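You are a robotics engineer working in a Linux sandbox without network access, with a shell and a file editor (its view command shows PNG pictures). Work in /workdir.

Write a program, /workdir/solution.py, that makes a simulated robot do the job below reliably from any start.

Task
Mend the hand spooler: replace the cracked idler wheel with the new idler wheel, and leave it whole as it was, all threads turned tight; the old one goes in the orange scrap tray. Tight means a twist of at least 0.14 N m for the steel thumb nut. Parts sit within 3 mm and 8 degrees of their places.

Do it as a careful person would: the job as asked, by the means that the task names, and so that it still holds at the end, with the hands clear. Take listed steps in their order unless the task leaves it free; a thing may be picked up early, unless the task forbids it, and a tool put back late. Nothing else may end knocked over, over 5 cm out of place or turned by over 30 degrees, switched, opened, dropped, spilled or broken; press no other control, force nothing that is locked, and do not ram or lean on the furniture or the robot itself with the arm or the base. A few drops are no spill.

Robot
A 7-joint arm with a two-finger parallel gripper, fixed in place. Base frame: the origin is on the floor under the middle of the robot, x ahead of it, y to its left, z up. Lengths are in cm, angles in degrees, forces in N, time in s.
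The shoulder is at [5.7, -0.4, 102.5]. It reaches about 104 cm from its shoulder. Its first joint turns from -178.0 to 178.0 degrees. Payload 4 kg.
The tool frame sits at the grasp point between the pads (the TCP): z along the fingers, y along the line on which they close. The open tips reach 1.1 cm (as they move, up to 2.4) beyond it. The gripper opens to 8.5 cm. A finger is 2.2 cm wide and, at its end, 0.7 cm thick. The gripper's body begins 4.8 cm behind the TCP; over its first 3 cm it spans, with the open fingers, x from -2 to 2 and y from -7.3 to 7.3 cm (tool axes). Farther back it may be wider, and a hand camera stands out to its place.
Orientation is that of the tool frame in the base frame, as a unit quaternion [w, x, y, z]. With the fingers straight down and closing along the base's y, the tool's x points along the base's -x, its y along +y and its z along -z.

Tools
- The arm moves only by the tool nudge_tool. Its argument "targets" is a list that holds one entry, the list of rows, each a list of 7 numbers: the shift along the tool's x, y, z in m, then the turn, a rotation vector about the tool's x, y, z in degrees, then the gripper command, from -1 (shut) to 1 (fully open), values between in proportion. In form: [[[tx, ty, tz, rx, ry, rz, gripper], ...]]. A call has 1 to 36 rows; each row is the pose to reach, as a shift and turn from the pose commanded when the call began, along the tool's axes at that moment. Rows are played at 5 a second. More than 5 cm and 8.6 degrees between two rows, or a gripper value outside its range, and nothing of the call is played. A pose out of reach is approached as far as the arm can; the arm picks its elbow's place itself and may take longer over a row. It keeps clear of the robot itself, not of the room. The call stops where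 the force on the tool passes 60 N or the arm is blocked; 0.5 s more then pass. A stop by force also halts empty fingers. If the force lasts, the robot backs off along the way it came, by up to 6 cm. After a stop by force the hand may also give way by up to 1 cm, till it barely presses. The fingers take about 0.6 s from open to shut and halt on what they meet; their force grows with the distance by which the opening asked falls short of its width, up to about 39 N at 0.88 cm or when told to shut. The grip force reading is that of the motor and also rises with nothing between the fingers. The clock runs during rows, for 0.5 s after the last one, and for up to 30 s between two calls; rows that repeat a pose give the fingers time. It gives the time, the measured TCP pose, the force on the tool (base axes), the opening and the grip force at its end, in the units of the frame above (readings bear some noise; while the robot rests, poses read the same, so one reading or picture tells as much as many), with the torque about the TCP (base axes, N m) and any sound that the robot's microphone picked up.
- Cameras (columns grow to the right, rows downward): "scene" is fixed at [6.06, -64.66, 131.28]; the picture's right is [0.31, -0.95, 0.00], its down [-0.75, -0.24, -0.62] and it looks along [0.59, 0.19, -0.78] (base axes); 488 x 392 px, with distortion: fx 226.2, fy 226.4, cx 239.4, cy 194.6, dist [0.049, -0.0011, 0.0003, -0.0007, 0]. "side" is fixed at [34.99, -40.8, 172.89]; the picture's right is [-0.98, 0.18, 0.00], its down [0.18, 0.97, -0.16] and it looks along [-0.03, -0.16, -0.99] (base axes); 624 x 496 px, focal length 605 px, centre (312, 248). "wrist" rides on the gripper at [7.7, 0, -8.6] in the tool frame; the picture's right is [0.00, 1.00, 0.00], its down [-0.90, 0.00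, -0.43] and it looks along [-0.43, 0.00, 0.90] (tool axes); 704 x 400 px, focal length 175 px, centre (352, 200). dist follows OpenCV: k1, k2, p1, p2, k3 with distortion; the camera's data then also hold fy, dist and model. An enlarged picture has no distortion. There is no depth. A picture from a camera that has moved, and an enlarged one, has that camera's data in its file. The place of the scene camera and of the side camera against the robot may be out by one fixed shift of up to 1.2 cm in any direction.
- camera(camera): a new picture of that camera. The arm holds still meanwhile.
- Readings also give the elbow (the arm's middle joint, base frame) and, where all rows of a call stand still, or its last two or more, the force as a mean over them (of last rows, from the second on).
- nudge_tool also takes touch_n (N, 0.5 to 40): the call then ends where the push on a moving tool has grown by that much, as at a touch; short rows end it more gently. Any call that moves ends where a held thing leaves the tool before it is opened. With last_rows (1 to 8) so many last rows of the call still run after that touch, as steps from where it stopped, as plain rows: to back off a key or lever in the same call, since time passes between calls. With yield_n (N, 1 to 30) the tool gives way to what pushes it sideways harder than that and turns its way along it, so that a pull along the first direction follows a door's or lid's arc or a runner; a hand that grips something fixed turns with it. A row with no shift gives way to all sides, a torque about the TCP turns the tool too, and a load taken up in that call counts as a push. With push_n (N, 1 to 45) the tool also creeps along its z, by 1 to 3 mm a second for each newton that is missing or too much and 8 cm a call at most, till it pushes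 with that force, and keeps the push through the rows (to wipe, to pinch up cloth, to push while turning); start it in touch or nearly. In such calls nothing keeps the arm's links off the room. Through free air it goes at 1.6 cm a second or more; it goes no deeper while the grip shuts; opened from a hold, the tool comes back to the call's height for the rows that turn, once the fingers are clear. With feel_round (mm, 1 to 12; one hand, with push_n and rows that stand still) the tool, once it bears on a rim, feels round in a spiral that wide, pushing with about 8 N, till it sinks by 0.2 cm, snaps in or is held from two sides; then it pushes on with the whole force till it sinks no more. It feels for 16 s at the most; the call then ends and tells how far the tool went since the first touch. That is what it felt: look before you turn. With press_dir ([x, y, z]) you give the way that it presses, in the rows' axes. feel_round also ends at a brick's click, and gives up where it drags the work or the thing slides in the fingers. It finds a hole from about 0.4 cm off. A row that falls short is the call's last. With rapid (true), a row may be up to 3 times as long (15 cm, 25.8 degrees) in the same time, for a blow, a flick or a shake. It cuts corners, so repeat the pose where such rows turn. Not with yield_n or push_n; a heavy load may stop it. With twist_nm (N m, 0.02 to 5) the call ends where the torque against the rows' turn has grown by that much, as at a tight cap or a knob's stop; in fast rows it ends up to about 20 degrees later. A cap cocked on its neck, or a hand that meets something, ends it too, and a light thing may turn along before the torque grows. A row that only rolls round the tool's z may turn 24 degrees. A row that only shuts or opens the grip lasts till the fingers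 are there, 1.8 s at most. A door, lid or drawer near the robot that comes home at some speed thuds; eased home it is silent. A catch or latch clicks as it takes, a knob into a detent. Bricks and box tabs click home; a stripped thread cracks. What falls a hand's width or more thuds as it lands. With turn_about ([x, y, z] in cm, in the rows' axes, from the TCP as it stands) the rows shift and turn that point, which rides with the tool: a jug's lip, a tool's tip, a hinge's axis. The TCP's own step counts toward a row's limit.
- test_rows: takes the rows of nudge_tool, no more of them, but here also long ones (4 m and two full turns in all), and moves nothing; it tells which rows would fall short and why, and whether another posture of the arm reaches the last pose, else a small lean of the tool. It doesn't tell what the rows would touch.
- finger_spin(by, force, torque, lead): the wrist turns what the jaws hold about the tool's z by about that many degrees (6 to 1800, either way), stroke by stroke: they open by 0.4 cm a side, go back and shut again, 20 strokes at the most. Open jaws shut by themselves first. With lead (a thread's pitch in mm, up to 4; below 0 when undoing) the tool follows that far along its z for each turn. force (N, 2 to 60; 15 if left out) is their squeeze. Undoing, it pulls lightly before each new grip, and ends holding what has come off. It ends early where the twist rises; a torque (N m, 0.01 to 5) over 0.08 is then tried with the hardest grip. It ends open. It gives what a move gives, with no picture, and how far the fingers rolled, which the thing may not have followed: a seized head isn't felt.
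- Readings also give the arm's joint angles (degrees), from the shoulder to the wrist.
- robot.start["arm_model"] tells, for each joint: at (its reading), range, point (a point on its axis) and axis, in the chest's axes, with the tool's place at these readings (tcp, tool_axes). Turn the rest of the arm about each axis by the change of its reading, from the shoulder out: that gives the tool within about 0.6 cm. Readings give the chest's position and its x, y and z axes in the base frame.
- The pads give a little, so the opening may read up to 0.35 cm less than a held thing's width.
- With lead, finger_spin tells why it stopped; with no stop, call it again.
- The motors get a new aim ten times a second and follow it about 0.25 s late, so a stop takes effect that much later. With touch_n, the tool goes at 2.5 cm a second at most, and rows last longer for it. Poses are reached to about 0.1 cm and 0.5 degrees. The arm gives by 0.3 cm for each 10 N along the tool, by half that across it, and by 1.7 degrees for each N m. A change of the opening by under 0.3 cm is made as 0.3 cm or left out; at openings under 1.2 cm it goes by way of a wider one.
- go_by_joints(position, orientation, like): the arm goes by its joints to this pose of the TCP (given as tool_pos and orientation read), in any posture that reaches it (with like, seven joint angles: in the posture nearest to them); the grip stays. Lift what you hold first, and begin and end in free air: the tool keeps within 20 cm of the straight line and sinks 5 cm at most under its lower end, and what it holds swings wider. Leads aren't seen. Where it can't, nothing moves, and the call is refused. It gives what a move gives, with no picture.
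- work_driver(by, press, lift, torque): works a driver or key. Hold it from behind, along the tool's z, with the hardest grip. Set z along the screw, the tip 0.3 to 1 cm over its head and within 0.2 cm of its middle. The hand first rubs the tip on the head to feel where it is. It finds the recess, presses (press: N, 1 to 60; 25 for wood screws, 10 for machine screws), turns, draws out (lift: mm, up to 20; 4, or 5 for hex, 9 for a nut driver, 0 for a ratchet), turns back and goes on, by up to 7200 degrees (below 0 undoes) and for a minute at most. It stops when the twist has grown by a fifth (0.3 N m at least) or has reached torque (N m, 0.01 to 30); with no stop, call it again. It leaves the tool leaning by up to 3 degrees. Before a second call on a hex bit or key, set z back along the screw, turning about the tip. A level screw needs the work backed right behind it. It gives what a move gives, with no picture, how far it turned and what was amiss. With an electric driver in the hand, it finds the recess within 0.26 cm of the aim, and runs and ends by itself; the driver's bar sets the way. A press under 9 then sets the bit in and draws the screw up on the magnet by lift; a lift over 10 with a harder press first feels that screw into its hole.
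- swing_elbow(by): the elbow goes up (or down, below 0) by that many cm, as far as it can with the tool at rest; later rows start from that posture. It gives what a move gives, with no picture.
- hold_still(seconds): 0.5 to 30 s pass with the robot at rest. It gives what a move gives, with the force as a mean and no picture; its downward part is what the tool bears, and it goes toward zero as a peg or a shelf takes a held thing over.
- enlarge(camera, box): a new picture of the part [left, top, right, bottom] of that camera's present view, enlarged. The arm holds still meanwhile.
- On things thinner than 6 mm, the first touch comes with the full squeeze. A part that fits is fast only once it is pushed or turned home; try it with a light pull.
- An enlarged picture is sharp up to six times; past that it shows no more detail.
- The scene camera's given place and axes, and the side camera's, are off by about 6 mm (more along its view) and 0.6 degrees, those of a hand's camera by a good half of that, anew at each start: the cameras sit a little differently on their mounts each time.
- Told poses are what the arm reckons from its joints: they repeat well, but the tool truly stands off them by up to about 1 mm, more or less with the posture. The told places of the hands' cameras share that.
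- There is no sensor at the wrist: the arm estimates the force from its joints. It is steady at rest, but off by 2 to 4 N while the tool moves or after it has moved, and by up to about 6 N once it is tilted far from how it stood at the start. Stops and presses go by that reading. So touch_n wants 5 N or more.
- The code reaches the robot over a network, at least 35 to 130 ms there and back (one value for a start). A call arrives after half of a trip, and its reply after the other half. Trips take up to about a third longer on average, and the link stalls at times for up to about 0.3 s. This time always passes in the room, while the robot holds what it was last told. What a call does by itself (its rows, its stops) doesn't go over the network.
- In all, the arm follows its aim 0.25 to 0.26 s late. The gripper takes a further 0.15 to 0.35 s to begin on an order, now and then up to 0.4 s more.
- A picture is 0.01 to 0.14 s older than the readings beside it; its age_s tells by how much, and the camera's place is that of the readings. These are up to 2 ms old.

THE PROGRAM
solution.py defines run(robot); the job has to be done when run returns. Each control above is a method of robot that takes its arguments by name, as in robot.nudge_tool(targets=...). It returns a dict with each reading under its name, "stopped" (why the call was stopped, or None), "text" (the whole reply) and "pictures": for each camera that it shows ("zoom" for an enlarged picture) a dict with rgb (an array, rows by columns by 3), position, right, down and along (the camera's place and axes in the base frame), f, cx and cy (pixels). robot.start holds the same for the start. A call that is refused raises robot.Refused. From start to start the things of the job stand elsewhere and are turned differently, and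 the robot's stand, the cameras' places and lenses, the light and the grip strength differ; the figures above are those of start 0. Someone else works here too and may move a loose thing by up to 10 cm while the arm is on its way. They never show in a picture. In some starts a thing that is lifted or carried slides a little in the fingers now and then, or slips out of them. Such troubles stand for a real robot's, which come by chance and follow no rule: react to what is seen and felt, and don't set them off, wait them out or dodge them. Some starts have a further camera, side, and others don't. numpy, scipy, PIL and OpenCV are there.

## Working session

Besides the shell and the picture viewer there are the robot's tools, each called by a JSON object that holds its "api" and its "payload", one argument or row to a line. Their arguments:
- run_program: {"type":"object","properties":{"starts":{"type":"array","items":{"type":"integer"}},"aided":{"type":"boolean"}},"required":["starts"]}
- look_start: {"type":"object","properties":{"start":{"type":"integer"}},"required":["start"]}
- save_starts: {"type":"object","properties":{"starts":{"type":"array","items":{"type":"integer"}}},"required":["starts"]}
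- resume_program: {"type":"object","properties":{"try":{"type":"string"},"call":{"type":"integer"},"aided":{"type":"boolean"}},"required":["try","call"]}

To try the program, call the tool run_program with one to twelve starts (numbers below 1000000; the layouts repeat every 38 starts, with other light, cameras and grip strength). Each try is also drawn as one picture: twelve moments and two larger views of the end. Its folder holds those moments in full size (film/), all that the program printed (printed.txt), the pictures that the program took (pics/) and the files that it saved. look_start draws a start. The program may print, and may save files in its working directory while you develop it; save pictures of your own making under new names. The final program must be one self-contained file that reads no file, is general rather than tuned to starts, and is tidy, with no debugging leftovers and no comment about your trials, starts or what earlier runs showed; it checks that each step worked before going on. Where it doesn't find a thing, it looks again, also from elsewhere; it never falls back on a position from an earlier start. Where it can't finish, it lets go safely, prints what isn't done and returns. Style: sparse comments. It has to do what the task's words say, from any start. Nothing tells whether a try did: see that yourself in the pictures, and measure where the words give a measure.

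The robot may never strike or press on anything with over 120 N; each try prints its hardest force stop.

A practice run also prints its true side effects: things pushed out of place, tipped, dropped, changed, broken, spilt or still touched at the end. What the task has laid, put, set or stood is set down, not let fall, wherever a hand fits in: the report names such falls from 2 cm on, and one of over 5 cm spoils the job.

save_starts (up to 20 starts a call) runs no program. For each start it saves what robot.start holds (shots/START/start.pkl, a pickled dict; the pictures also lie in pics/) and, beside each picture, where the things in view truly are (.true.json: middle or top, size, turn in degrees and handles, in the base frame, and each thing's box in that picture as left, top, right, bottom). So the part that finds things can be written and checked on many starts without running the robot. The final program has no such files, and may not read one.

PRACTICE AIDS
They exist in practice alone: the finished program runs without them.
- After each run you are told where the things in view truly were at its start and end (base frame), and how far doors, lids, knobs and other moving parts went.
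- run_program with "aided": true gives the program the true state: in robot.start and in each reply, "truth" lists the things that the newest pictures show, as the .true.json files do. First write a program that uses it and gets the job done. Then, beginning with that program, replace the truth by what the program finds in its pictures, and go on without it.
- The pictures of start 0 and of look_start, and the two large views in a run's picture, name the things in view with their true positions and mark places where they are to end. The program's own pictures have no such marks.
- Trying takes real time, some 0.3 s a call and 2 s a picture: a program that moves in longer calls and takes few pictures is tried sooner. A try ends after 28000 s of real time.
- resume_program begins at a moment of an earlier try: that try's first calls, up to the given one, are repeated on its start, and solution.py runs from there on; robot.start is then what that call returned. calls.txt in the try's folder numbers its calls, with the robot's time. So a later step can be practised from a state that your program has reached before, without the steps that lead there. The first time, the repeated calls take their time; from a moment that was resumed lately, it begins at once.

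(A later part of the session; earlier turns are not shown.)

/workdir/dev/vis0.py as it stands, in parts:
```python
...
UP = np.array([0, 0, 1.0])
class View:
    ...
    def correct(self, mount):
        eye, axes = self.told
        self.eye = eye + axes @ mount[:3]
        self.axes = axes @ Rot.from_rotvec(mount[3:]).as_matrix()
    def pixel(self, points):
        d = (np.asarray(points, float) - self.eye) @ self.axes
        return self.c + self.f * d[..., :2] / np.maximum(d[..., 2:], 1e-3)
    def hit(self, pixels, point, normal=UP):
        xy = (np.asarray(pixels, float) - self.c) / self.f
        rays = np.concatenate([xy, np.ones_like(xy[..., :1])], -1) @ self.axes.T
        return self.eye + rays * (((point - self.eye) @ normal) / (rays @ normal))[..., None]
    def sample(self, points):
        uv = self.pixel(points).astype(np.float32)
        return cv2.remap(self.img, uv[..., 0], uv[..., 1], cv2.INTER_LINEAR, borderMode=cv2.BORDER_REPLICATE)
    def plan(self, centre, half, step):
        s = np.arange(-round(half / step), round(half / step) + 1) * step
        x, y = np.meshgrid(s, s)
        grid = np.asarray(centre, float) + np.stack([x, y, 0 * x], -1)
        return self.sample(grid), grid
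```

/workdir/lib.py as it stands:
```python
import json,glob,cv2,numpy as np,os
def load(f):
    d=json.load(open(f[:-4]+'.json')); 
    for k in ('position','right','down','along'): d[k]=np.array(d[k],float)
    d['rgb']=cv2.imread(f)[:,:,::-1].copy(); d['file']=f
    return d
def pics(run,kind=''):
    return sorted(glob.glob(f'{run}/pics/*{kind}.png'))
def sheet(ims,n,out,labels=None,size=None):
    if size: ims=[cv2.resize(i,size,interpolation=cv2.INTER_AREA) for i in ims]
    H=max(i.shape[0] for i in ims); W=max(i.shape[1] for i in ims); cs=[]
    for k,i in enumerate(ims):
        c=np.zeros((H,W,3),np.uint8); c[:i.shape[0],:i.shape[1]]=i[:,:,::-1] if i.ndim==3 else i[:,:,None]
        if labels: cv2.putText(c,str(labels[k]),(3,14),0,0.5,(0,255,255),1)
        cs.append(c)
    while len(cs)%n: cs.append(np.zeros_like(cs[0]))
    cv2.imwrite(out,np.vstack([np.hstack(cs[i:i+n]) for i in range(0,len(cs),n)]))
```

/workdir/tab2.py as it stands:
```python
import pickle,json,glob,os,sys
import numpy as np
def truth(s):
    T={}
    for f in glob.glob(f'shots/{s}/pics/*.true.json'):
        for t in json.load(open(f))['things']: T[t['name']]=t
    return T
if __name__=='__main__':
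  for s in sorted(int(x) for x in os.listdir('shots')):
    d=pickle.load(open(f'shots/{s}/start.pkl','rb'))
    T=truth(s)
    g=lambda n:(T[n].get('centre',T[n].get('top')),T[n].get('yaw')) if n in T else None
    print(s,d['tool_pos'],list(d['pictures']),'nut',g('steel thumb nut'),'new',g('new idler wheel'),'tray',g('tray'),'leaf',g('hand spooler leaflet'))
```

View /workdir/v/a.png

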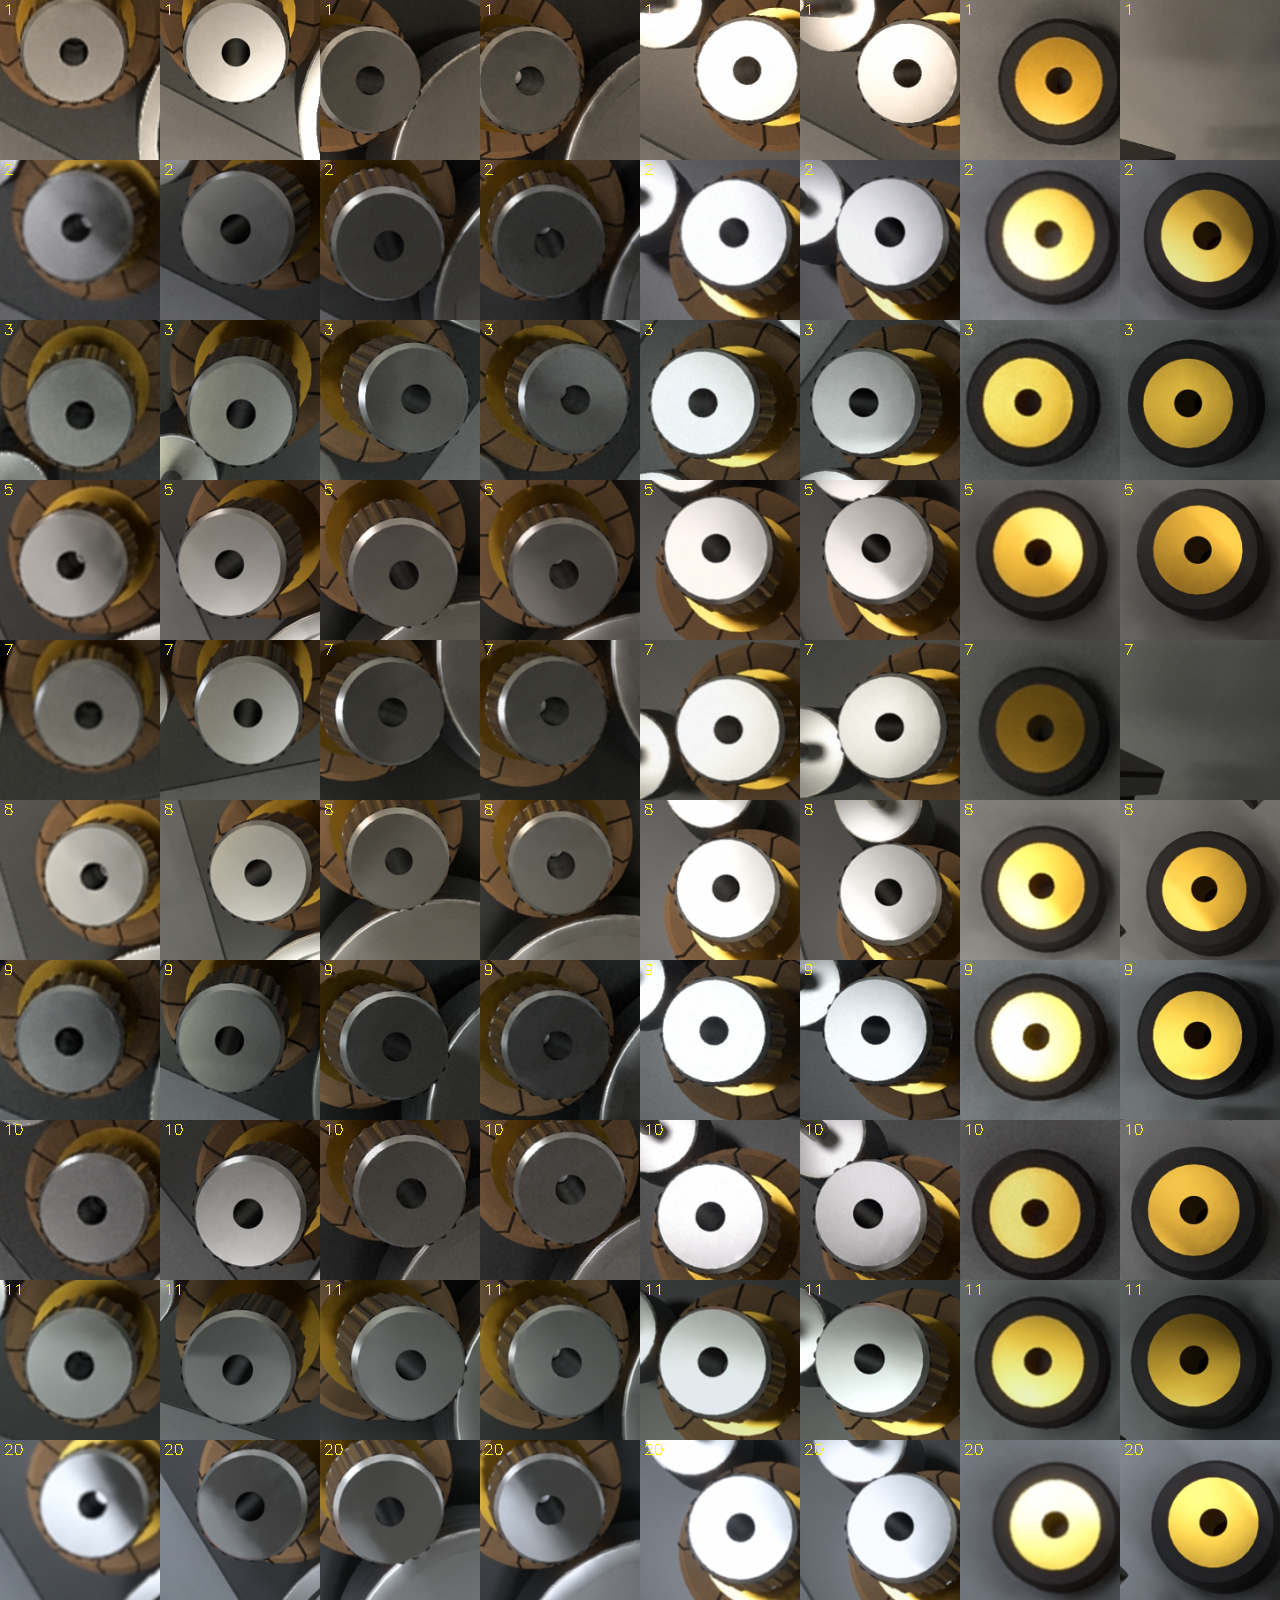

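```bash
cd /workdir; cat >> dev/vis0.py <<'E'

def edge_field(img):
    g = cv2.GaussianBlur(np.log(img + 25), (0, 0), 1.0)
    gx, gy = cv2.Sobel(g, -1, 1, 0, scale=0.125), cv2.Sobel(g, -1, 0, 1, scale=0.125)
    xx, yy, xy = (gx * gx).sum(2), (gy * gy).sum(2), (gx * gy).sum(2)
    norm = xx + yy + 0.025 ** 2
    return (xx - yy) / norm, 2 * xy / norm

def ring_score(field, radius):
    n = int(radius + 3)
    y, x = np.mgrid[-n:n + 1, -n:n + 1]
    weight = np.exp(-0.5 * ((np.hypot(x, y) - radius) / 0.7) ** 2)
    weight /= weight.sum()
    twice = 2 * np.arctan2(y, x)
    return sum(cv2.filter2D(f, -1, (weight * k).astype(np.float32), borderType=cv2.BORDER_CONSTANT)
               for f, k in zip(field, (np.cos(twice), np.sin(twice))))

def spokes(normal, count=72):
    u = np.cross(normal, [0.3, 1, 0.1]); u /= np.linalg.norm(u)
    t = np.linspace(0, 2 * np.pi, count, endpoint=False)[:, None]
    return np.cos(t) * u + np.sin(t) * np.cross(normal, u)

def rim_pixels(view, centre, normal, radius, window):
    out = spokes(normal)
    px = np.linalg.norm(centre - view.eye) / view.f
    step = px / 2
    n = int(window / step) + 7
    s = np.arange(-n, n + 1) * step
    side = np.cross(normal, out)
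    base = centre + out[:, None] * (radius + s)[None, :, None]
    prof = sum(view.sample(base + side[:, None] * k * px) for k in (-2, -1, 0, 1, 2)) / 5
    prof = cv2.GaussianBlur(prof, (9, 1), 2.0)
    grad = np.linalg.norm(np.gradient(prof, axis=1), axis=2)
    peak = np.zeros_like(grad, bool)
    peak[:, 1:-1] = (grad[:, 1:-1] >= grad[:, :-2]) & (grad[:, 1:-1] > grad[:, 2:])
    merit = np.sqrt(grad) * peak * np.exp(-(s / window) ** 2) * (np.abs(s) <= window)
    rows, i = np.arange(len(out)), np.clip(merit.argmax(1), 1, len(s) - 2)
    a, b, c = grad[rows, i - 1], grad[rows, i], grad[rows, i + 1]
    at = s[i] + step * 0.5 * (a - c) / np.minimum(a - 2 * b + c, -1e-6)
    good = (merit.max(1) > 0) & (b > 0.8)
    return view.pixel(centre + out * (radius + at)[:, None])[good]

def misfit(view, rims, radii, centre, normal):
    return np.concatenate([np.linalg.norm(view.hit(p, centre, normal) - centre, axis=1) - r for p, r in zip(rims, radii)])

def fit_face(view, centre, radii, windows=(0.08, 0.05, 0.035)):
    centre = np.array(centre, float)
    for w in windows:
        rims = [rim_pixels(view, centre, UP, r, w) for r in radii]
        sol = least_squares(lambda c: misfit(view, rims, radii, c, UP), centre, loss='cauchy', f_scale=0.008)
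        centre = sol.x
    return centre, (np.abs(sol.fun) < 0.015).sum() / (72 * len(radii)), rims

def seek_face(view, guess, radii, half, step=0.05):
    img, grid = view.plan(guess, half + radii[-1], step)
    field = edge_field(img)
    score = sum(ring_score(field, r / step) for r in radii) / len(radii)
    i = np.unravel_index(score.argmax(), score.shape)
    return grid[i], score[i]
E
cat > cal.py <<'E'
from lib import *
import sys; sys.path.insert(0,'dev')
from vis0 import *
from tab2 import truth
np.set_printoptions(precision=3,suppress=True,linewidth=200)
NUT=[0.32,1.08]; HUB=[0.42,1.36]
for s in (1,2,3,5,7,8,9,10,11,20):
    T=truth(s); top=np.array(T['steel thumb nut']['centre']); top[2]=79.77
    z=pics(f'runs/012_start{s}','zoom')
    V=[];RR=[];Q=[]
    for f in z[4:10]:
        v=View(load(f)); c,sc=seek_face(v,top,NUT,1.5); c,q,rims=fit_face(v,c,NUT); V.append(v); RR.append(rims); Q+=[sc,q]
    def res(x):
        out=[]
        for v,rims in zip(V,RR):
            v.correct(x[:6]); out.append(misfit(v,rims,x[8:10],np.array([x[6],x[7],79.77]),UP))
        return np.concatenate(out)
    sol=least_squares(res,np.r_[np.zeros(6),top[:2],NUT],loss='cauchy',f_scale=0.01,x_scale=[1,1,1,.05,.05,.05,1,1,1,1]); x=sol.x
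    P=np.array([fit_face(v,[x[6],x[7],79.77],x[8:10])[0] for v in V])
    print(s,'dt',x[:3],'dr',np.degrees(x[3:6]),'err',x[6:8]-top[:2],'r',x[8:],'spread',P.std(0),'\n    q',np.array(Q))
    new=np.array(T['new idler wheel']['centre']); new[2]=75.2
    for f in z[10:12]:
        v=View(load(f),x[:6]); c,sc=seek_face(v,new,HUB,1.5); c2,q,rims=fit_face(v,c,HUB)
        if q<0.3: continue
        so=least_squares(lambda y:misfit(v,rims,y[2:],np.array([y[0],y[1],75.2]),UP),np.r_[c[:2],HUB],loss='cauchy',f_scale=0.01)
        print('      wheel',c2-new,so.x[2:],round(sc,2),round(q,2))
E
python3 cal.py
```

```text
1 dt [-0.277  0.466  0.058] dr [-0.429  0.461 -2.129] err [-0.013  0.029] r [0.326 1.145] spread [0.009 0.011 0.017] 
    q [0.899 0.521 0.943 1.    0.806 0.91  0.706 0.924 0.98  0.771 0.974 1.   ]
2 dt [0.954 0.276 0.591] dr [ 0.552 -4.19   9.146] err [0.039 0.015] r [0.33  1.142] spread [0.032 0.026 0.054] 
    q [0.54  0.264 0.543 0.778 0.705 0.938 0.478 0.889 0.897 0.528 0.839 0.576]
      wheel [-0.004 -0.059 -0.131] [0.445 1.328] 0.75 0.33
      wheel [0.552 0.471 1.25 ] [0.464 1.503] 0.69 1.0
3 dt [ 0.62  -0.076  0.13 ] dr [ 0.681 -1.522  3.016] err [-0.019 -0.042] r [0.324 1.133] spread [0.027 0.01  0.047] 
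    q [0.812 0.5   0.803 0.986 0.696 0.903 0.751 0.868 0.957 0.604 0.906 0.944]
      wheel [ 0.025 -0.042  0.136] [0.437 1.371] 0.88 0.35
5 dt [ 0.721 -0.292 -0.139] dr [-0.189 -2.579  5.385] err [0.061 0.013] r [0.331 1.157] spread [0.009 0.009 0.015] 
    q [0.718 0.479 0.849 0.951 0.771 0.868 0.792 0.847 0.956 0.556 0.906 0.868]
      wheel [-0.004 -0.033 -0.319] [0.443 1.332] 0.71 0.31
      wheel [0.756 0.391 1.373] [0.471 1.515] 0.67 1.0
7 dt [0.572 0.427 0.303] dr [ 0.733 -1.384  3.952] err [-0.002  0.037] r [0.321 1.123] spread [0.029 0.014 0.064] 
    q [0.831 0.507 0.875 0.771 0.767 0.903 0.709 0.799 0.97  0.569 0.956 0.59 ]
      wheel [0.69  0.44  1.711] [0.448 1.485] 0.86 0.93
8 dt [-0.108  0.079 -0.95 ] dr [-0.55   0.65  -1.325] err [ 0.036 -0.056] r [0.333 1.171] spread [0.011 0.015 0.053] 
    q [0.956 0.5   0.969 0.993 0.806 0.889 0.847 0.896 0.987 0.681 0.968 0.924]
9 dt [-0.165  0.031 -0.01 ] dr [0.369 0.011 0.521] err [-0.054 -0.035] r [0.327 1.148] spread [0.019 0.023 0.054] 
    q [0.813 0.521 0.823 0.931 0.727 0.903 0.656 0.868 0.971 0.708 0.957 0.979]
      wheel [-0.11   0.055 -0.167] [0.438 1.339] 0.86 0.34
      wheel [ 0.133 -0.003  0.28 ] [0.434 1.386] 0.81 0.35
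10 dt [0.327 0.074 0.62 ] dr [0.063 0.107 0.523] err [-0.044  0.035] r [0.326 1.134] spread [0.017 0.02  0.041] 
    q [0.742 0.5   0.759 1.    0.684 0.896 0.575 0.882 0.907 0.576 0.852 0.653]
      wheel [-0.036  0.023 -0.206] [0.443 1.33 ] 0.82 0.35
      wheel [0.063 0.144 0.213] [0.444 1.374] 0.83 0.33
11 dt [-0.128  0.113  0.964] dr [ 0.816  0.596 -1.601] err [0.012 0.008] r [0.319 1.116] spread [0.029 0.043 0.094] 
    q [0.723 0.5   0.538 0.931 0.509 0.903 0.634 0.896 0.858 0.549 0.658 0.979]
      wheel [-0.189 -0.013 -0.793] [0.427 1.303] 0.86 0.33
      wheel [0.459 0.245 0.889] [0.455 1.46 ] 0.87 1.0
20 dt [-0.04   0.397  0.546] dr [ 0.216 -0.328  1.165] err [0.072 0.036] r [0.323 1.132] spread [0.032 0.041 0.106] 
    q [0.726 0.458 0.64  0.729 0.757 0.896 0.668 0.792 0.935 0.5   0.92  0.715]
```

```bash
cd /workdir; sed -i 's/NUT=\[0.32,1.08\]; HUB=\[0.42,1.36\]/NUT=[0.325,1.15]; HUB=[0.46,1.5]/' cal.py; sed -i 's/        return np.concatenate(out)/        return np.concatenate(out+[x[3:6]\/np.radians(0.4)*0.008]*6)/' cal.py; python3 cal.py
```

```text
1 dt [-0.073  0.477  0.098] dr [-0.374 -0.234 -0.609] err [-0.011  0.032] r [0.325 1.142] spread [0.009 0.011 0.019] 
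    q [0.948 0.944 0.951 1.    0.761 0.917 0.732 0.847 0.976 1.    0.971 1.   ]
      wheel [-0.092  0.039 -0.073] [0.456 1.496] 0.99 1.0
2 dt [-0.233  0.295  0.761] dr [ 0.822 -0.185 -0.107] err [0.049 0.01 ] r [0.32  1.136] spread [0.024 0.018 0.047] 
    q [0.731 0.701 0.763 0.868 0.848 0.924 0.616 0.84  0.985 1.    0.961 0.993]
      wheel [ 0.017 -0.011  0.004] [0.445 1.501] 0.99 0.73
      wheel [-0.045 -0.036 -0.156] [0.457 1.481] 0.99 1.0
3 dt [ 0.16  -0.144  0.03 ] dr [ 0.529 -0.056  0.015] err [-0.019 -0.04 ] r [0.325 1.143] spread [0.019 0.006 0.031] 
    q [0.95  0.91  0.901 0.986 0.803 0.847 0.869 0.84  0.987 1.    0.973 1.   ]
      wheel [-0.006 -0.018  0.037] [0.452 1.504] 0.99 0.99
      wheel [-0.071 -0.005 -0.029] [0.465 1.495] 0.99 1.0
5 dt [-0.111 -0.366 -0.245] dr [-0.318  0.003  0.298] err [0.059 0.019] r [0.332 1.165] spread [0.008 0.013 0.026] 
    q [0.878 0.729 0.906 1.    0.792 0.91  0.877 0.854 0.983 1.    0.931 0.993]
      wheel [0.178 0.071 0.329] [0.455 1.525] 0.99 0.95
      wheel [0.191 0.027 0.232] [0.474 1.525] 0.99 1.0
7 dt [0.288 0.329 0.144] dr [ 0.473 -0.412  1.906] err [-0.002  0.036] r [0.324 1.138] spread [0.016 0.008 0.053] 
    q [0.917 0.708 0.911 0.993 0.804 0.854 0.763 0.785 0.991 1.    0.956 0.993]
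      wheel [ 0.039  0.032 -0.06 ] [0.452 1.497] 0.98 1.0
8 dt [0.063 1.022 0.633] dr [2.478 0.107 0.07 ] err [ 0.04  -0.049] r [0.31  1.108] spread [0.103 0.153 0.386] 
    q [0.951 0.951 0.925 0.646 0.799 0.583 0.849 0.576 0.971 1.    0.907 0.583]
      wheel [-0.193 -0.209 -1.158] [0.423 1.427] 0.97 0.69
      wheel [-0.478 -0.46  -1.221] [0.424 1.369] 0.81 0.84
9 dt [-0.202  0.073  0.046] dr [0.51  0.118 0.177] err [-0.052 -0.033] r [0.324 1.143] spread [0.019 0.02  0.052] 
    q [0.909 0.875 0.879 0.938 0.729 0.875 0.706 0.84  0.988 1.    0.942 1.   ]
      wheel [0.018 0.06  0.09 ] [0.448 1.508] 0.99 0.82
      wheel [-0.035  0.023 -0.031] [0.464 1.495] 0.99 1.0
10 dt [ 0.286 -0.01   0.475] dr [-0.2    0.246  0.111] err [-0.045  0.035] r [0.329 1.151] spread [0.013 0.006 0.029] 
    q [0.87  0.917 0.911 1.    0.808 0.931 0.73  0.868 0.985 1.    0.925 0.986]
      wheel [0.015 0.077 0.143] [0.457 1.512] 0.99 1.0
      wheel [0.026 0.073 0.053] [0.469 1.505] 0.99 1.0
11 dt [ 0.083 -0.027  0.723] dr [ 0.357 -0.105 -0.04 ] err [0.011 0.009] r [0.325 1.14 ] spread [0.013 0.021 0.04 ] 
    q [0.925 0.979 0.793 0.938 0.705 0.924 0.837 0.875 0.98  1.    0.855 0.986]
      wheel [ 0.039  0.048 -0.002] [0.451 1.501] 0.99 1.0
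      wheel [-0.035  0.015 -0.089] [0.464 1.488] 0.99 1.0
20 dt [-0.195  0.352  0.452] dr [ 0.058  0.187 -0.169] err [0.075 0.04 ] r [0.322 1.145] spread [0.023 0.028 0.077] 
    q [0.833 0.424 0.79  0.917 0.823 0.896 0.776 0.896 0.984 1.    0.964 1.   ]
      wheel [0.172 0.027 0.174] [0.443 1.513] 0.99 0.51
      wheel [ 0.095 -0.047  0.01 ] [0.462 1.501] 0.99 1.0
```

```bash
cd /workdir; cat > cal2.py <<'E'
from lib import *
import sys,pickle; sys.path.insert(0,'dev')
from vis0 import *
from tab2 import truth
np.set_printoptions(precision=3,suppress=True,linewidth=200)
NUT=[0.325,1.145]; HUB=[0.46,1.5]
def calibrate(V,top):
    px=[]
    for v in V:
        c,sc=seek_face(v,top,NUT,1.5,0.04)
        for w in (0.08,0.04):
            rim=rim_pixels(v,c,UP,NUT[0],w)
            y=least_squares(lambda y:misfit(v,[rim],y[2:],np.r_[y[:2],c[2]],UP),np.r_[c[:2],NUT[0]],loss='cauchy',f_scale=0.008).x; c=np.r_[y[:2],c[2]]
        px.append(v.pixel(c))
    prior=np.r_[np.full(3,1/0.5),np.full(3,1/np.radians(0.35))]
    def r0(x):
        out=[]
        for v,p in zip(V,px):
            v.correct(x[:6]); out.append((v.hit(p,top)[:2]-x[6:8])/0.015)
        return np.concatenate(out+[x[:6]*prior])
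    xs=[1,1,1,.05,.05,.05,1,1]
    x=least_squares(r0,np.r_[np.zeros(6),top[:2]],x_scale=xs,loss='soft_l1').x; x0=x.copy()
    for w in (0.05,0.035):
        r0(x); c=np.r_[x[6:8],top[2]]
        RR=[[rim_pixels(v,c,UP,r,w) for r in NUT] for v in V]
        def res(x):
            out=[]
            for v,rims in zip(V,RR):
                v.correct(x[:6]); out.append(misfit(v,rims,NUT,np.r_[x[6:8],top[2]],UP)/0.008)
            return np.concatenate(out+[x[:6]*prior]*25)
        x=least_squares(res,x,loss='cauchy',x_scale=xs).x
    res(x)
    return x,x0
if __name__=='__main__':
  M={}; ims=[]
  for s in (1,2,3,5,7,8,9,10,11,20):
    T=truth(s); top=np.array(T['steel thumb nut']['centre']); top[2]=79.77
    z=pics(f'runs/012_start{s}','zoom')
    V=[View(load(f)) for f in z[5:10]]
    x,x0=calibrate(V,top); M[s]=x
    P=np.array([fit_face(v,[x[6],x[7],79.77],NUT,(0.05,0.035))[0] for v in V])
    print(s,'dt',x0[:3],x[:3],'dr',np.degrees(x[3:6]),'err',x[6:8]-top[:2],'spread',P.std(0))
    new=np.array(T['new idler wheel']['centre']); new[2]=75.2
    for f in z[10:12]:
        v=View(load(f),x[:6]); c,sc=seek_face(v,new,HUB,1.5); c2,q,rims=fit_face(v,c,HUB)
        if q>0.3: print('      wheel',c2-new,round(q,2),end='')
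    print()
    v=View(load(z[4]),x[:6]); im,_=v.plan(np.r_[x[6:8],78.0],11,0.05); ims.append(im.astype(np.uint8))
  pickle.dump(M,open('mounts.pkl','wb'))
  sheet(ims[:8],4,'v/a.png')
E
python3 cal2.py
```

```text
1 dt [-0.046  0.551  0.253] [0.026 0.455 0.061] dr [-0.444 -0.578 -0.146] err [-0.013  0.03 ] spread [0.009 0.013 0.019]
      wheel [-0.075  0.062 -0.04 ] 1.0
2 dt [-0.271  0.039  0.285] [-0.267  0.212  0.634] dr [ 0.547 -0.078 -0.022] err [0.058 0.009] spread [0.023 0.011 0.047]
      wheel [0.049 0.006 0.135] 0.72      wheel [ 0.001  0.025 -0.026] 1.0
3 dt [ 0.158 -0.283 -0.141] [ 0.15  -0.165  0.007] dr [ 0.457 -0.017  0.013] err [-0.019 -0.041] spread [0.018 0.005 0.03 ]
      wheel [-0.001 -0.024  0.064] 0.99      wheel [-0.055 -0.005 -0.002] 1.0
5 dt [-0.127 -0.247 -0.083] [-0.118 -0.199 -0.008] dr [0.2   0.02  0.051] err [0.056 0.017] spread [0.008 0.011 0.025]
      wheel [0.116 0.033 0.078] 0.96      wheel [ 0.074 -0.071 -0.016] 1.0
7 dt [ 0.044  0.18  -0.127] [0.002 0.292 0.08 ] dr [0.381 0.561 0.087] err [-0.001  0.037] spread [0.012 0.009 0.05 ]
      wheel [-0.051  0.017  0.035] 1.0
8 dt [ 0.107  0.278 -0.597] [ 0.121  0.277 -0.607] dr [ 0.072 -0.078 -0.083] err [ 0.035 -0.058] spread [0.01  0.015 0.044]
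      wheel [0.008 0.045 0.125] 0.78      wheel [-0.016  0.007 -0.013] 1.0
9 dt [-0.217 -0.066 -0.099] [-0.233  0.047  0.023] dr [0.411 0.236 0.101] err [-0.054 -0.037] spread [0.014 0.017 0.045]
      wheel [0.017 0.048 0.118] 0.82      wheel [-0.021  0.022 -0.002] 1.0
10 dt [0.28  0.019 0.503] [0.262 0.034 0.547] dr [-0.051  0.332  0.093] err [-0.043  0.036] spread [0.01  0.007 0.03 ]
      wheel [0.004 0.058 0.068] 1.0      wheel [-0.009  0.048 -0.022] 1.0
11 dt [ 0.045 -0.138  0.479] [ 0.087 -0.054  0.658] dr [ 0.276 -0.122 -0.064] err [0.011 0.008] spread [0.01  0.019 0.028]
      wheel [0.06  0.061 0.06 ] 1.0      wheel [-0.002  0.03  -0.026] 1.0
20 dt [-0.18   0.304  0.324] [-0.186  0.342  0.42 ] dr [0.034 0.167 0.041] err [0.075 0.04 ] spread [0.019 0.009 0.049]
      wheel [0.188 0.027 0.204] 0.51      wheel [ 0.108 -0.037  0.04 ] 1.0
```

View /workdir/v/a.png

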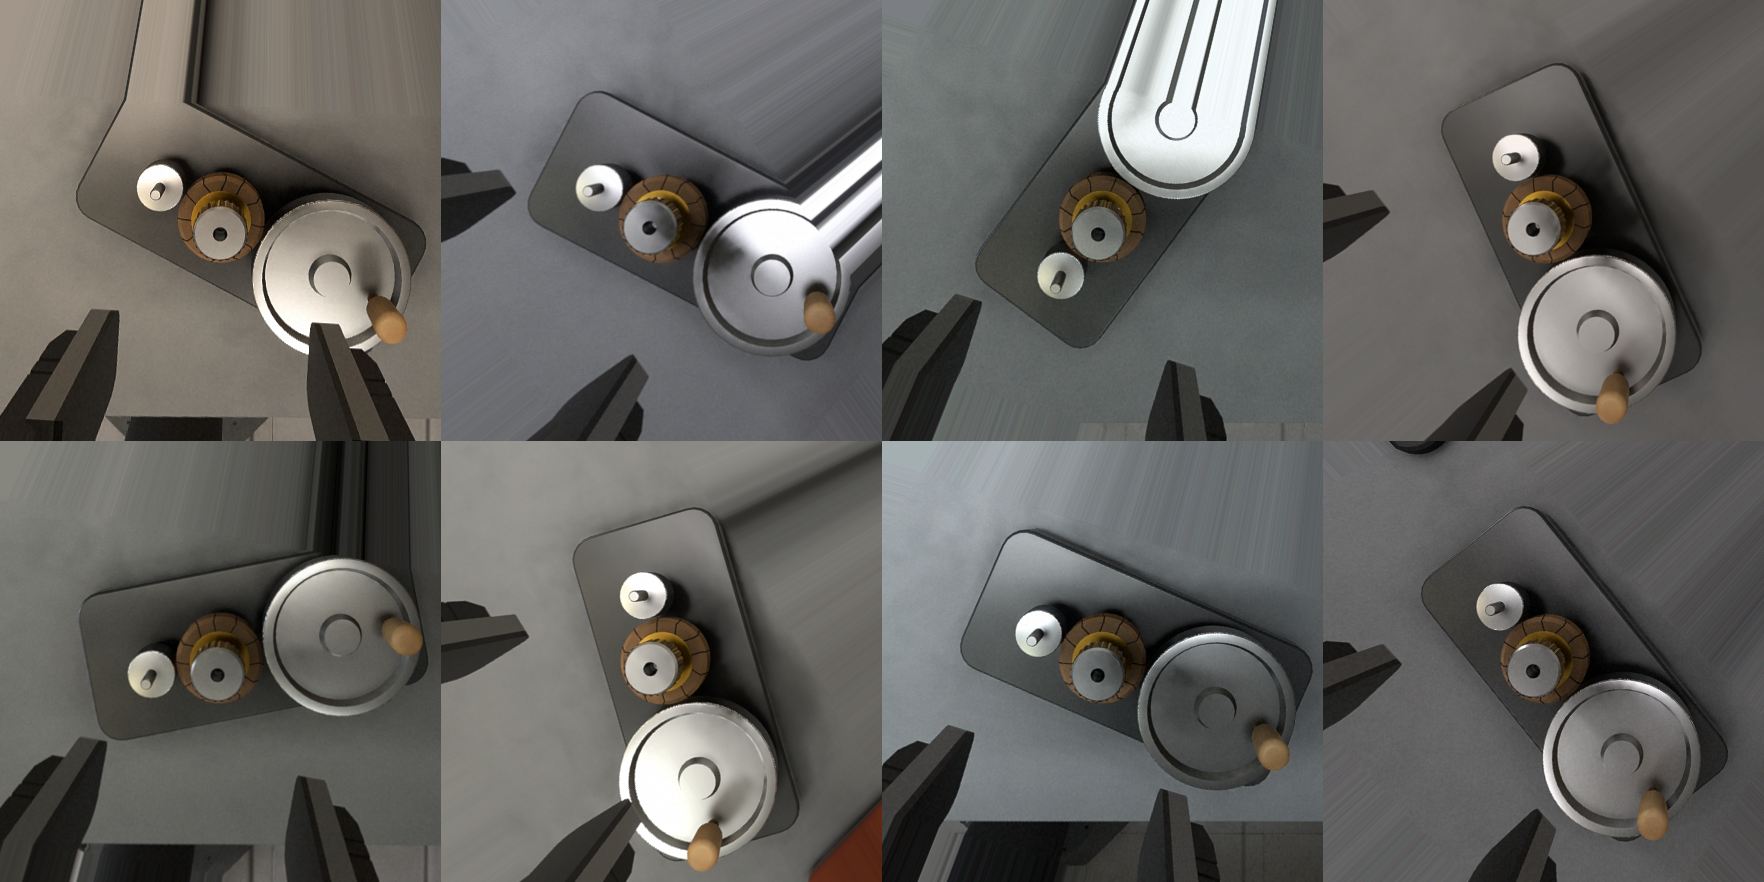

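```bash
cd /workdir; cat > cal3.py <<'E'
from cal2 import *
M=pickle.load(open('mounts.pkl','rb'))
for name,off,r0 in (('crank out',-6.3,3.9),('crank in',-6.3,3.42),('crank hub',-6.3,0.9),('bobbin',3.5,1.15)):
  R=[]
  for s in M:
    T=truth(s); x=M[s]; y=math.radians(T['hand spooler']['yaw']); u=np.array([math.cos(y),math.sin(y)])
    z=pics(f'runs/012_start{s}','zoom'); V=[View(load(f),x[:6]) for f in (z[4],z[7],z[8])]
    c=np.r_[x[6:8]+off*u,78.0]; r=r0
    for w in (0.15,0.08,0.05):
        RR=[]
        for v in V:
            p=rim_pixels(v,c,UP,r,w); p=p[(p>3).all(1)&(p<[700,396]).all(1)]; RR.append(p)
        so=least_squares(lambda y:np.concatenate([misfit(v,[p],y[3:],y[:3],UP) for v,p in zip(V,RR)]),np.r_[c,r],loss='cauchy',f_scale=0.015); c,r=so.x[:3],so.x[3]
    d=c[:2]-x[6:8]; R.append([np.linalg.norm(d),d[0]*u[1]-d[1]*u[0],c[2],r,(abs(so.fun)<0.025).sum()])
  R=np.array(R); print(name,np.median(R,0),R.std(0))
E
python3 cal3.py
cat > coarse.py <<'E'
from cal2 import *
ims=[];L=[]
for s in (1,2,3,7,8,9):
    T=truth(s); z=pics(f'runs/012_start{s}','wrist')
    for f in z[1:3]:
        v=View(load(f)); c=np.array(T['steel thumb nut']['centre']); c[2]=78
        im,_=v.plan(c,12,0.125); ims.append(im.astype(np.uint8)); 
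        c=np.array(T['new idler wheel']['centre']); c[2]=75.2
        im,_=v.plan(c,12,0.125); ims.append(im.astype(np.uint8)); 
sheet(ims,8,'v/a.png')
E
python3 coarse.py
```

```text
crank out [ 6.251 -0.009 78.01   3.921 85.5  ] [ 0.028  0.051  0.04   0.015 10.675]
crank in [ 6.248 -0.025 77.992  3.473 94.5  ] [ 0.032  0.051  0.079  0.019 12.034]Traceback (most recent call last):
  File "/workdir/cal3.py", line 12, in <module>
    p=rim_pixels(v,c,UP,r,w); p=p[(p>3).all(1)&(p<[700,396]).all(1)]; RR.append(p)
  File "/workdir/dev/vis0.py", line 61, in rim_pixels
    prof = sum(view.sample(base + side[:, None] * k * px) for k in (-2, -1, 0, 1, 2)) / 5
           ~~~^^^^^^^^^^^^^^^^^^^^^^^^^^^^^^^^^^^^^^^^^^^^^^^^^^^^^^^^^^^^^^^^^^^^^^^
  File "/workdir/dev/vis0.py", line 61, in <genexpr>
    prof = sum(view.sample(base + side[:, None] * k * px) for k in (-2, -1, 0, 1, 2)) / 5
               ~~~~~~~~~~~^^^^^^^^^^^^^^^^^^^^^^^^^^^^^^^
  File "/workdir/dev/vis0.py", line 25, in sample
    return cv2.remap(self.img, uv[..., 0], uv[..., 1], cv2.INTER_LINEAR, borderMode=cv2.BORDER_REPLICATE)
           ~~~~~~~~~^^^^^^^^^^^^^^^^^^^^^^^^^^^^^^^^^^^^^^^^^^^^^^^^^^^^^^^^^^^^^^^^^^^^^^^^^^^^^^^^^^^^^
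cv2.error: OpenCV(4.12.0) /io/opencv/modules/imgproc/src/imgwarp.cpp:1713: error: (-215:Assertion failed) dst.cols < SHRT_MAX && dst.rows < SHRT_MAX && src.cols < SHRT_MAX && src.rows < SHRT_MAX in function 'remap'
```

View /workdir/v/a.png

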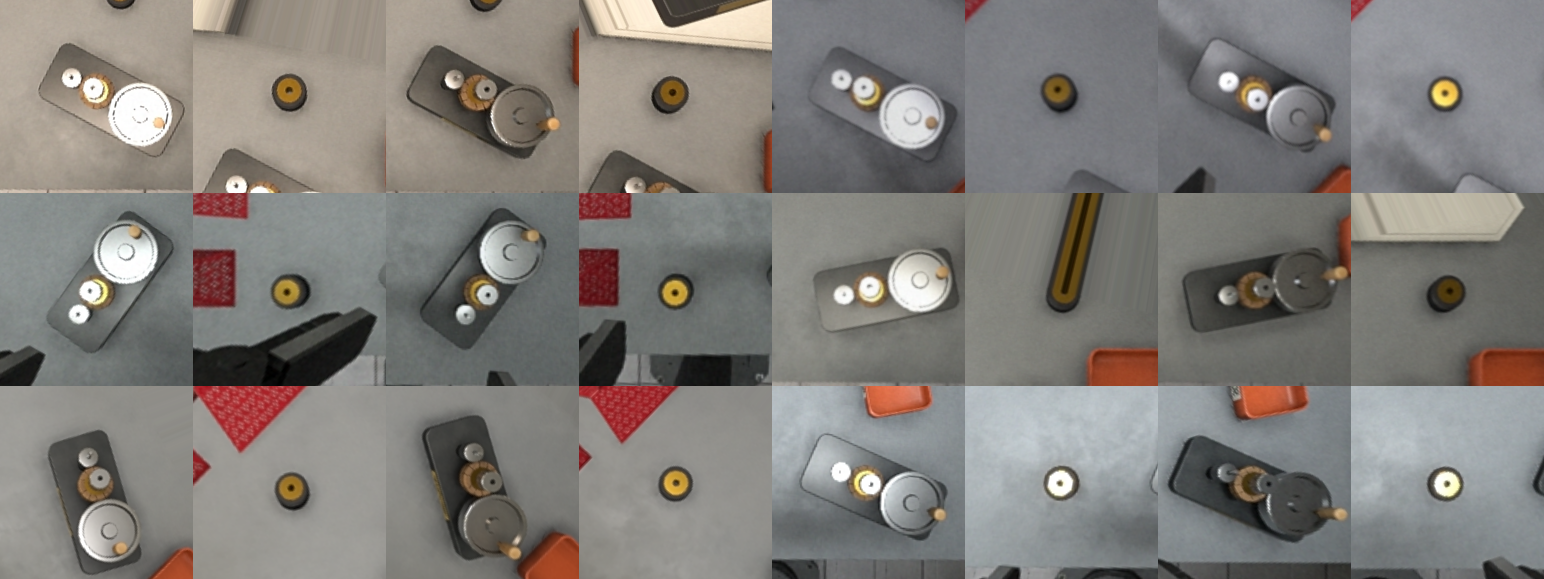

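```bash
cd /workdir; sed -i "s/(('crank out',-6.3,3.9),('crank in',-6.3,3.42),('crank hub',-6.3,0.9),('bobbin',3.5,1.15))/(('bobbin',3.5,1.15),)/; s/,78.0\]; r=r0/,78.1]; r=r0/" cal3.py; python3 cal3.py
cat > dev/vis1.py <<'E'
from vis0 import *
NUT=[0.325,1.145]; HUB=[0.46,1.5]; CRANK=[3.47,3.92]; PULLEY=[1.15]
def plan(view, centre, half, step):
    img, grid = view.plan(centre, half, step)
    uv = view.pixel(grid); H, W = view.img.shape[:2]
    seen = (uv > 1).all(2) & (uv < [W - 2, H - 2]).all(2)
    return img, grid, seen

def peaks(score, least, apart, most=6):
    score = score.copy(); out = []
    while len(out) < most:
        i = np.unravel_index(score.argmax(), score.shape)
        if score[i] < least: break
        out.append((i, float(score[i])))
        cv2.circle(score, (int(i[1]), int(i[0])), int(apart), -1, -1)
    return out

def annulus(img, i, r0, r1):
    n = int(r1) + 1
    y, x = np.mgrid[-n:n + 1, -n:n + 1]
    m = (np.hypot(x, y) >= r0) & (np.hypot(x, y) <= r1)
    return img[np.clip(i[0] + y[m], 0, img.shape[0] - 1), np.clip(i[1] + x[m], 0, img.shape[1] - 1)]

def find_spoolers(view, near, half, top, step=0.15):
    img, grid, seen = plan(view, [*near[:2], top + 4.0], half, step)
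    field = [f * seen for f in edge_field(img)]
    crank = sum(ring_score(field, r / step) for r in CRANK) / 2
    pulley = ring_score(field, PULLEY[0] / step)
    t = np.radians(np.arange(0, 360, 1.0))
    out = []
    for i, s in peaks(crank, 0.25, 3 / step):
        u, v = i[1] + 9.75 / step * np.cos(t), i[0] + 9.75 / step * np.sin(t)
        p = cv2.remap(cv2.dilate(pulley, np.ones((3, 3))), u[None].astype(np.float32), v[None].astype(np.float32), cv2.INTER_LINEAR)[0]
        k = p.argmax(); a = np.array([np.cos(t[k]), np.sin(t[k]), 0])
        out.append((grid[i] + 6.25 * a, np.degrees(t[k]), s, p[k]))
    return out

def find_wheels(view, near, half, top, step=0.15):
    img, grid, seen = plan(view, [*near[:2], top + 1.2], half, step)
    field = [f * seen for f in edge_field(img)]
    score = (ring_score(field, HUB[1] / step) + ring_score(field, 2.2 / step) + 0.5 * ring_score(field, HUB[0] / step)) / 2.5
    out = []
    for i, s in peaks(score, 0.3, 2 / step):
        hub, tyre, around = (np.median(annulus(img, i, a / step, b / step), 0) for a, b in ((0.7, 1.25), (1.75, 2.0), (3.0, 4.0)))
        out.append((grid[i], s, hub, tyre, around))
    return out
E
cat > coarse.py <<'E'
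from cal2 import *
from vis1 import *
np.set_printoptions(precision=1,suppress=True,linewidth=200)
TP=[];FP=[];TW=[];FW=[]
for s in list(range(48)):
    T=truth(s); nut=np.array(T['steel thumb nut']['centre']); new=np.array(T['new idler wheel']['centre'])
    fs=[f'shots/{s}/pics/000_wrist.png',f'shots/{s}/pics/000_side.png']+pics(f'runs/012_start{s}','wrist')[1:4]
    for f in fs:
        v=View(load(f))
        for p,yaw,a,b in find_spoolers(v,v.eye,55,74):
            e=np.linalg.norm(p[:2]-nut[:2]); (TP if e<3 else FP).append((f,p,a,b,e,(yaw-T['hand spooler']['yaw']+180)%360-180))
        for p,a,h,t,ar in find_wheels(v,v.eye,55,74):
            e=np.linalg.norm(p[:2]-new[:2]); (TW if e<3 else FW).append((f,p,a,h,t,ar,e,np.linalg.norm(p[:2]-nut[:2])))
for k in ('runs','000_wrist','side'):
    A=np.array([x[2:] for x in TP if k in x[0]]); print(k,len(A),'true pct',np.round(np.percentile(np.abs(A),[0,10,50,100],axis=0),2).tolist())
    print('  false',[(x[0][5:],round(x[2],2),round(float(x[3]),2),round(x[4])) for x in sorted((x for x in FP if k in x[0]),key=lambda x:-x[2]-x[3])[:5]])
    A=np.array([[x[2],x[4].mean()/x[5].mean(),x[3][0]/x[4][0],x[6]] for x in TW if k in x[0]]); print('  wheel',len(A),np.round(np.percentile(A,[0,10,50,100],axis=0),2).tolist())
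    for x in sorted((x for x in FW if k in x[0] and x[4].mean()/x[5].mean()<0.8 and x[3][0]>x[4][0]),key=lambda x:-x[2])[:5]: print('     ',x[0][5:],round(x[2],2),x[3],x[4],x[5],round(x[7]))
E
time python3 coarse.py
```

```text
bobbin [  3.478  -0.008  77.964   1.161 148.5  ] [ 0.033  0.027  0.036  0.007 20.727]
runs 31 true pct [[0.41, 0.2, 0.13, 0.0], [0.53, 0.54, 0.18, 0.0], [0.66, 0.92, 0.38, 2.0], [0.84, 0.98, 1.76, 175.0]]
  false [('012_start3/pics/011_wrist.png', 0.46, 0.98, 26), ('012_start3/pics/006_wrist.png', 0.45, 0.82, 20), ('012_start3/pics/011_wrist.png', 0.47, 0.79, 23), ('012_start10/pics/010_wrist.png', 0.72, 0.48, 25), ('012_start3/pics/006_wrist.png', 0.54, 0.65, 27)]
  wheel 27 [[0.43, 0.38, 1.83, 0.04], [0.89, 0.4, 2.04, 0.11], [0.93, 0.44, 2.75, 0.45], [0.97, 0.52, 4.48, 1.19]]
      012_start1/pics/018_wrist.png 0.75 [173.2 161.9 147.7] [88.2 76.2 47.8] [118.4 108.9  97.1] 1
      012_start8/pics/019_wrist.png 0.72 [183.  178.3 169. ] [97.7 79.4 59.1] [119.5 117.9 112.5] 1
      012_start5/pics/019_wrist.png 0.71 [180.3 173.8 168.7] [85.6 69.7 58.3] [106.  103.2 100.7] 2
      012_start20/pics/006_wrist.png 0.7 [154.7 158.7 164.4] [116.8  96.8  73. ] [129.  127.2 126.4] 3
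      012_start8/pics/012_wrist.png 0.7 [147.2 170.2 196. ] [96.6 95.1 74.7] [150.3 173.5 200. ] 79
000_wrist 38 true pct [[0.36, 0.25, 0.08, 0.0], [0.43, 0.38, 0.17, 0.7], [0.66, 0.65, 0.53, 2.0], [0.83, 0.96, 2.71, 15.0]]
  false [('/36/pics/000_wrist.png', 0.59, 0.68, 22), ('/9/pics/000_wrist.png', 0.53, 0.73, 33), ('/36/pics/000_wrist.png', 0.55, 0.71, 24), ('/21/pics/000_wrist.png', 0.55, 0.71, 16), ('/9/pics/000_wrist.png', 0.61, 0.63, 39)]
  wheel 39 [[0.39, 0.34, 0.8, 0.02], [0.71, 0.38, 1.72, 0.16], [0.9, 0.42, 2.21, 0.42], [0.98, 0.55, 5.28, 2.7]]
      /39/pics/000_wrist.png 0.74 [181.5 173.6 162.2] [113.6  85.7  57.8] [115.7 107.8 101.9] 2
      /6/pics/000_wrist.png 0.73 [139.  142.2 140.1] [90.8 79.  63.6] [126.  116.7 110.5] 4
      /21/pics/000_wrist.png 0.72 [ 98.9 100.3  97.4] [69.2 56.8 45.6] [78.6 77.4 76.4] 2
      /42/pics/000_wrist.png 0.69 [156.4 149.1 140.9] [102.2  79.3  64. ] [129.7 115.1 108.2] 2
      /31/pics/000_wrist.png 0.65 [130.3 146.2 167.7] [91.  92.1 92.2] [132.  149.5 171.8] 62
side 49 true pct [[0.33, 0.3, 0.22, 0.0], [0.7, 0.9, 0.44, 1.0], [0.8, 0.96, 0.85, 2.0], [0.84, 0.98, 1.85, 179.0]]
  false [('/8/pics/000_side.png', 0.84, 0.97, 27), ('/39/pics/000_side.png', 0.84, 0.97, 30), ('/1/pics/000_side.png', 0.84, 0.96, 30), ('/10/pics/000_side.png', 0.82, 0.96, 26), ('/11/pics/000_side.png', 0.82, 0.95, 39)]
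  wheel 47 [[0.48, 0.33, 2.23, 0.08], [0.92, 0.39, 2.58, 0.36], [0.95, 0.42, 3.39, 0.83], [0.98, 0.53, 5.41, 1.51]]
      /4/pics/000_side.png 0.76 [255.  254.7 251. ] [109.4  85.6  60.2] [112.4 107.  103.2] 2
      /44/pics/000_side.png 0.75 [254.6 254.3 252.8] [123.9 104.4  84.8] [153.8 157.5 163.9] 1
      /15/pics/000_side.png 0.74 [255.  255.  244.5] [106.7  87.4  59.1] [120.4 119.2 117.8] 1
      /38/pics/000_side.png 0.73 [255.  254.9 247.8] [133.7 105.   72.2] [165.  156.9 143.6] 1
      /2/pics/000_side.png 0.72 [246.7 246.1 233.8] [125.7 104.4  86.8] [152.  152.9 157.9] 1
real	1m5.223s
user	1m2.488s
sys	0m2.294s
```

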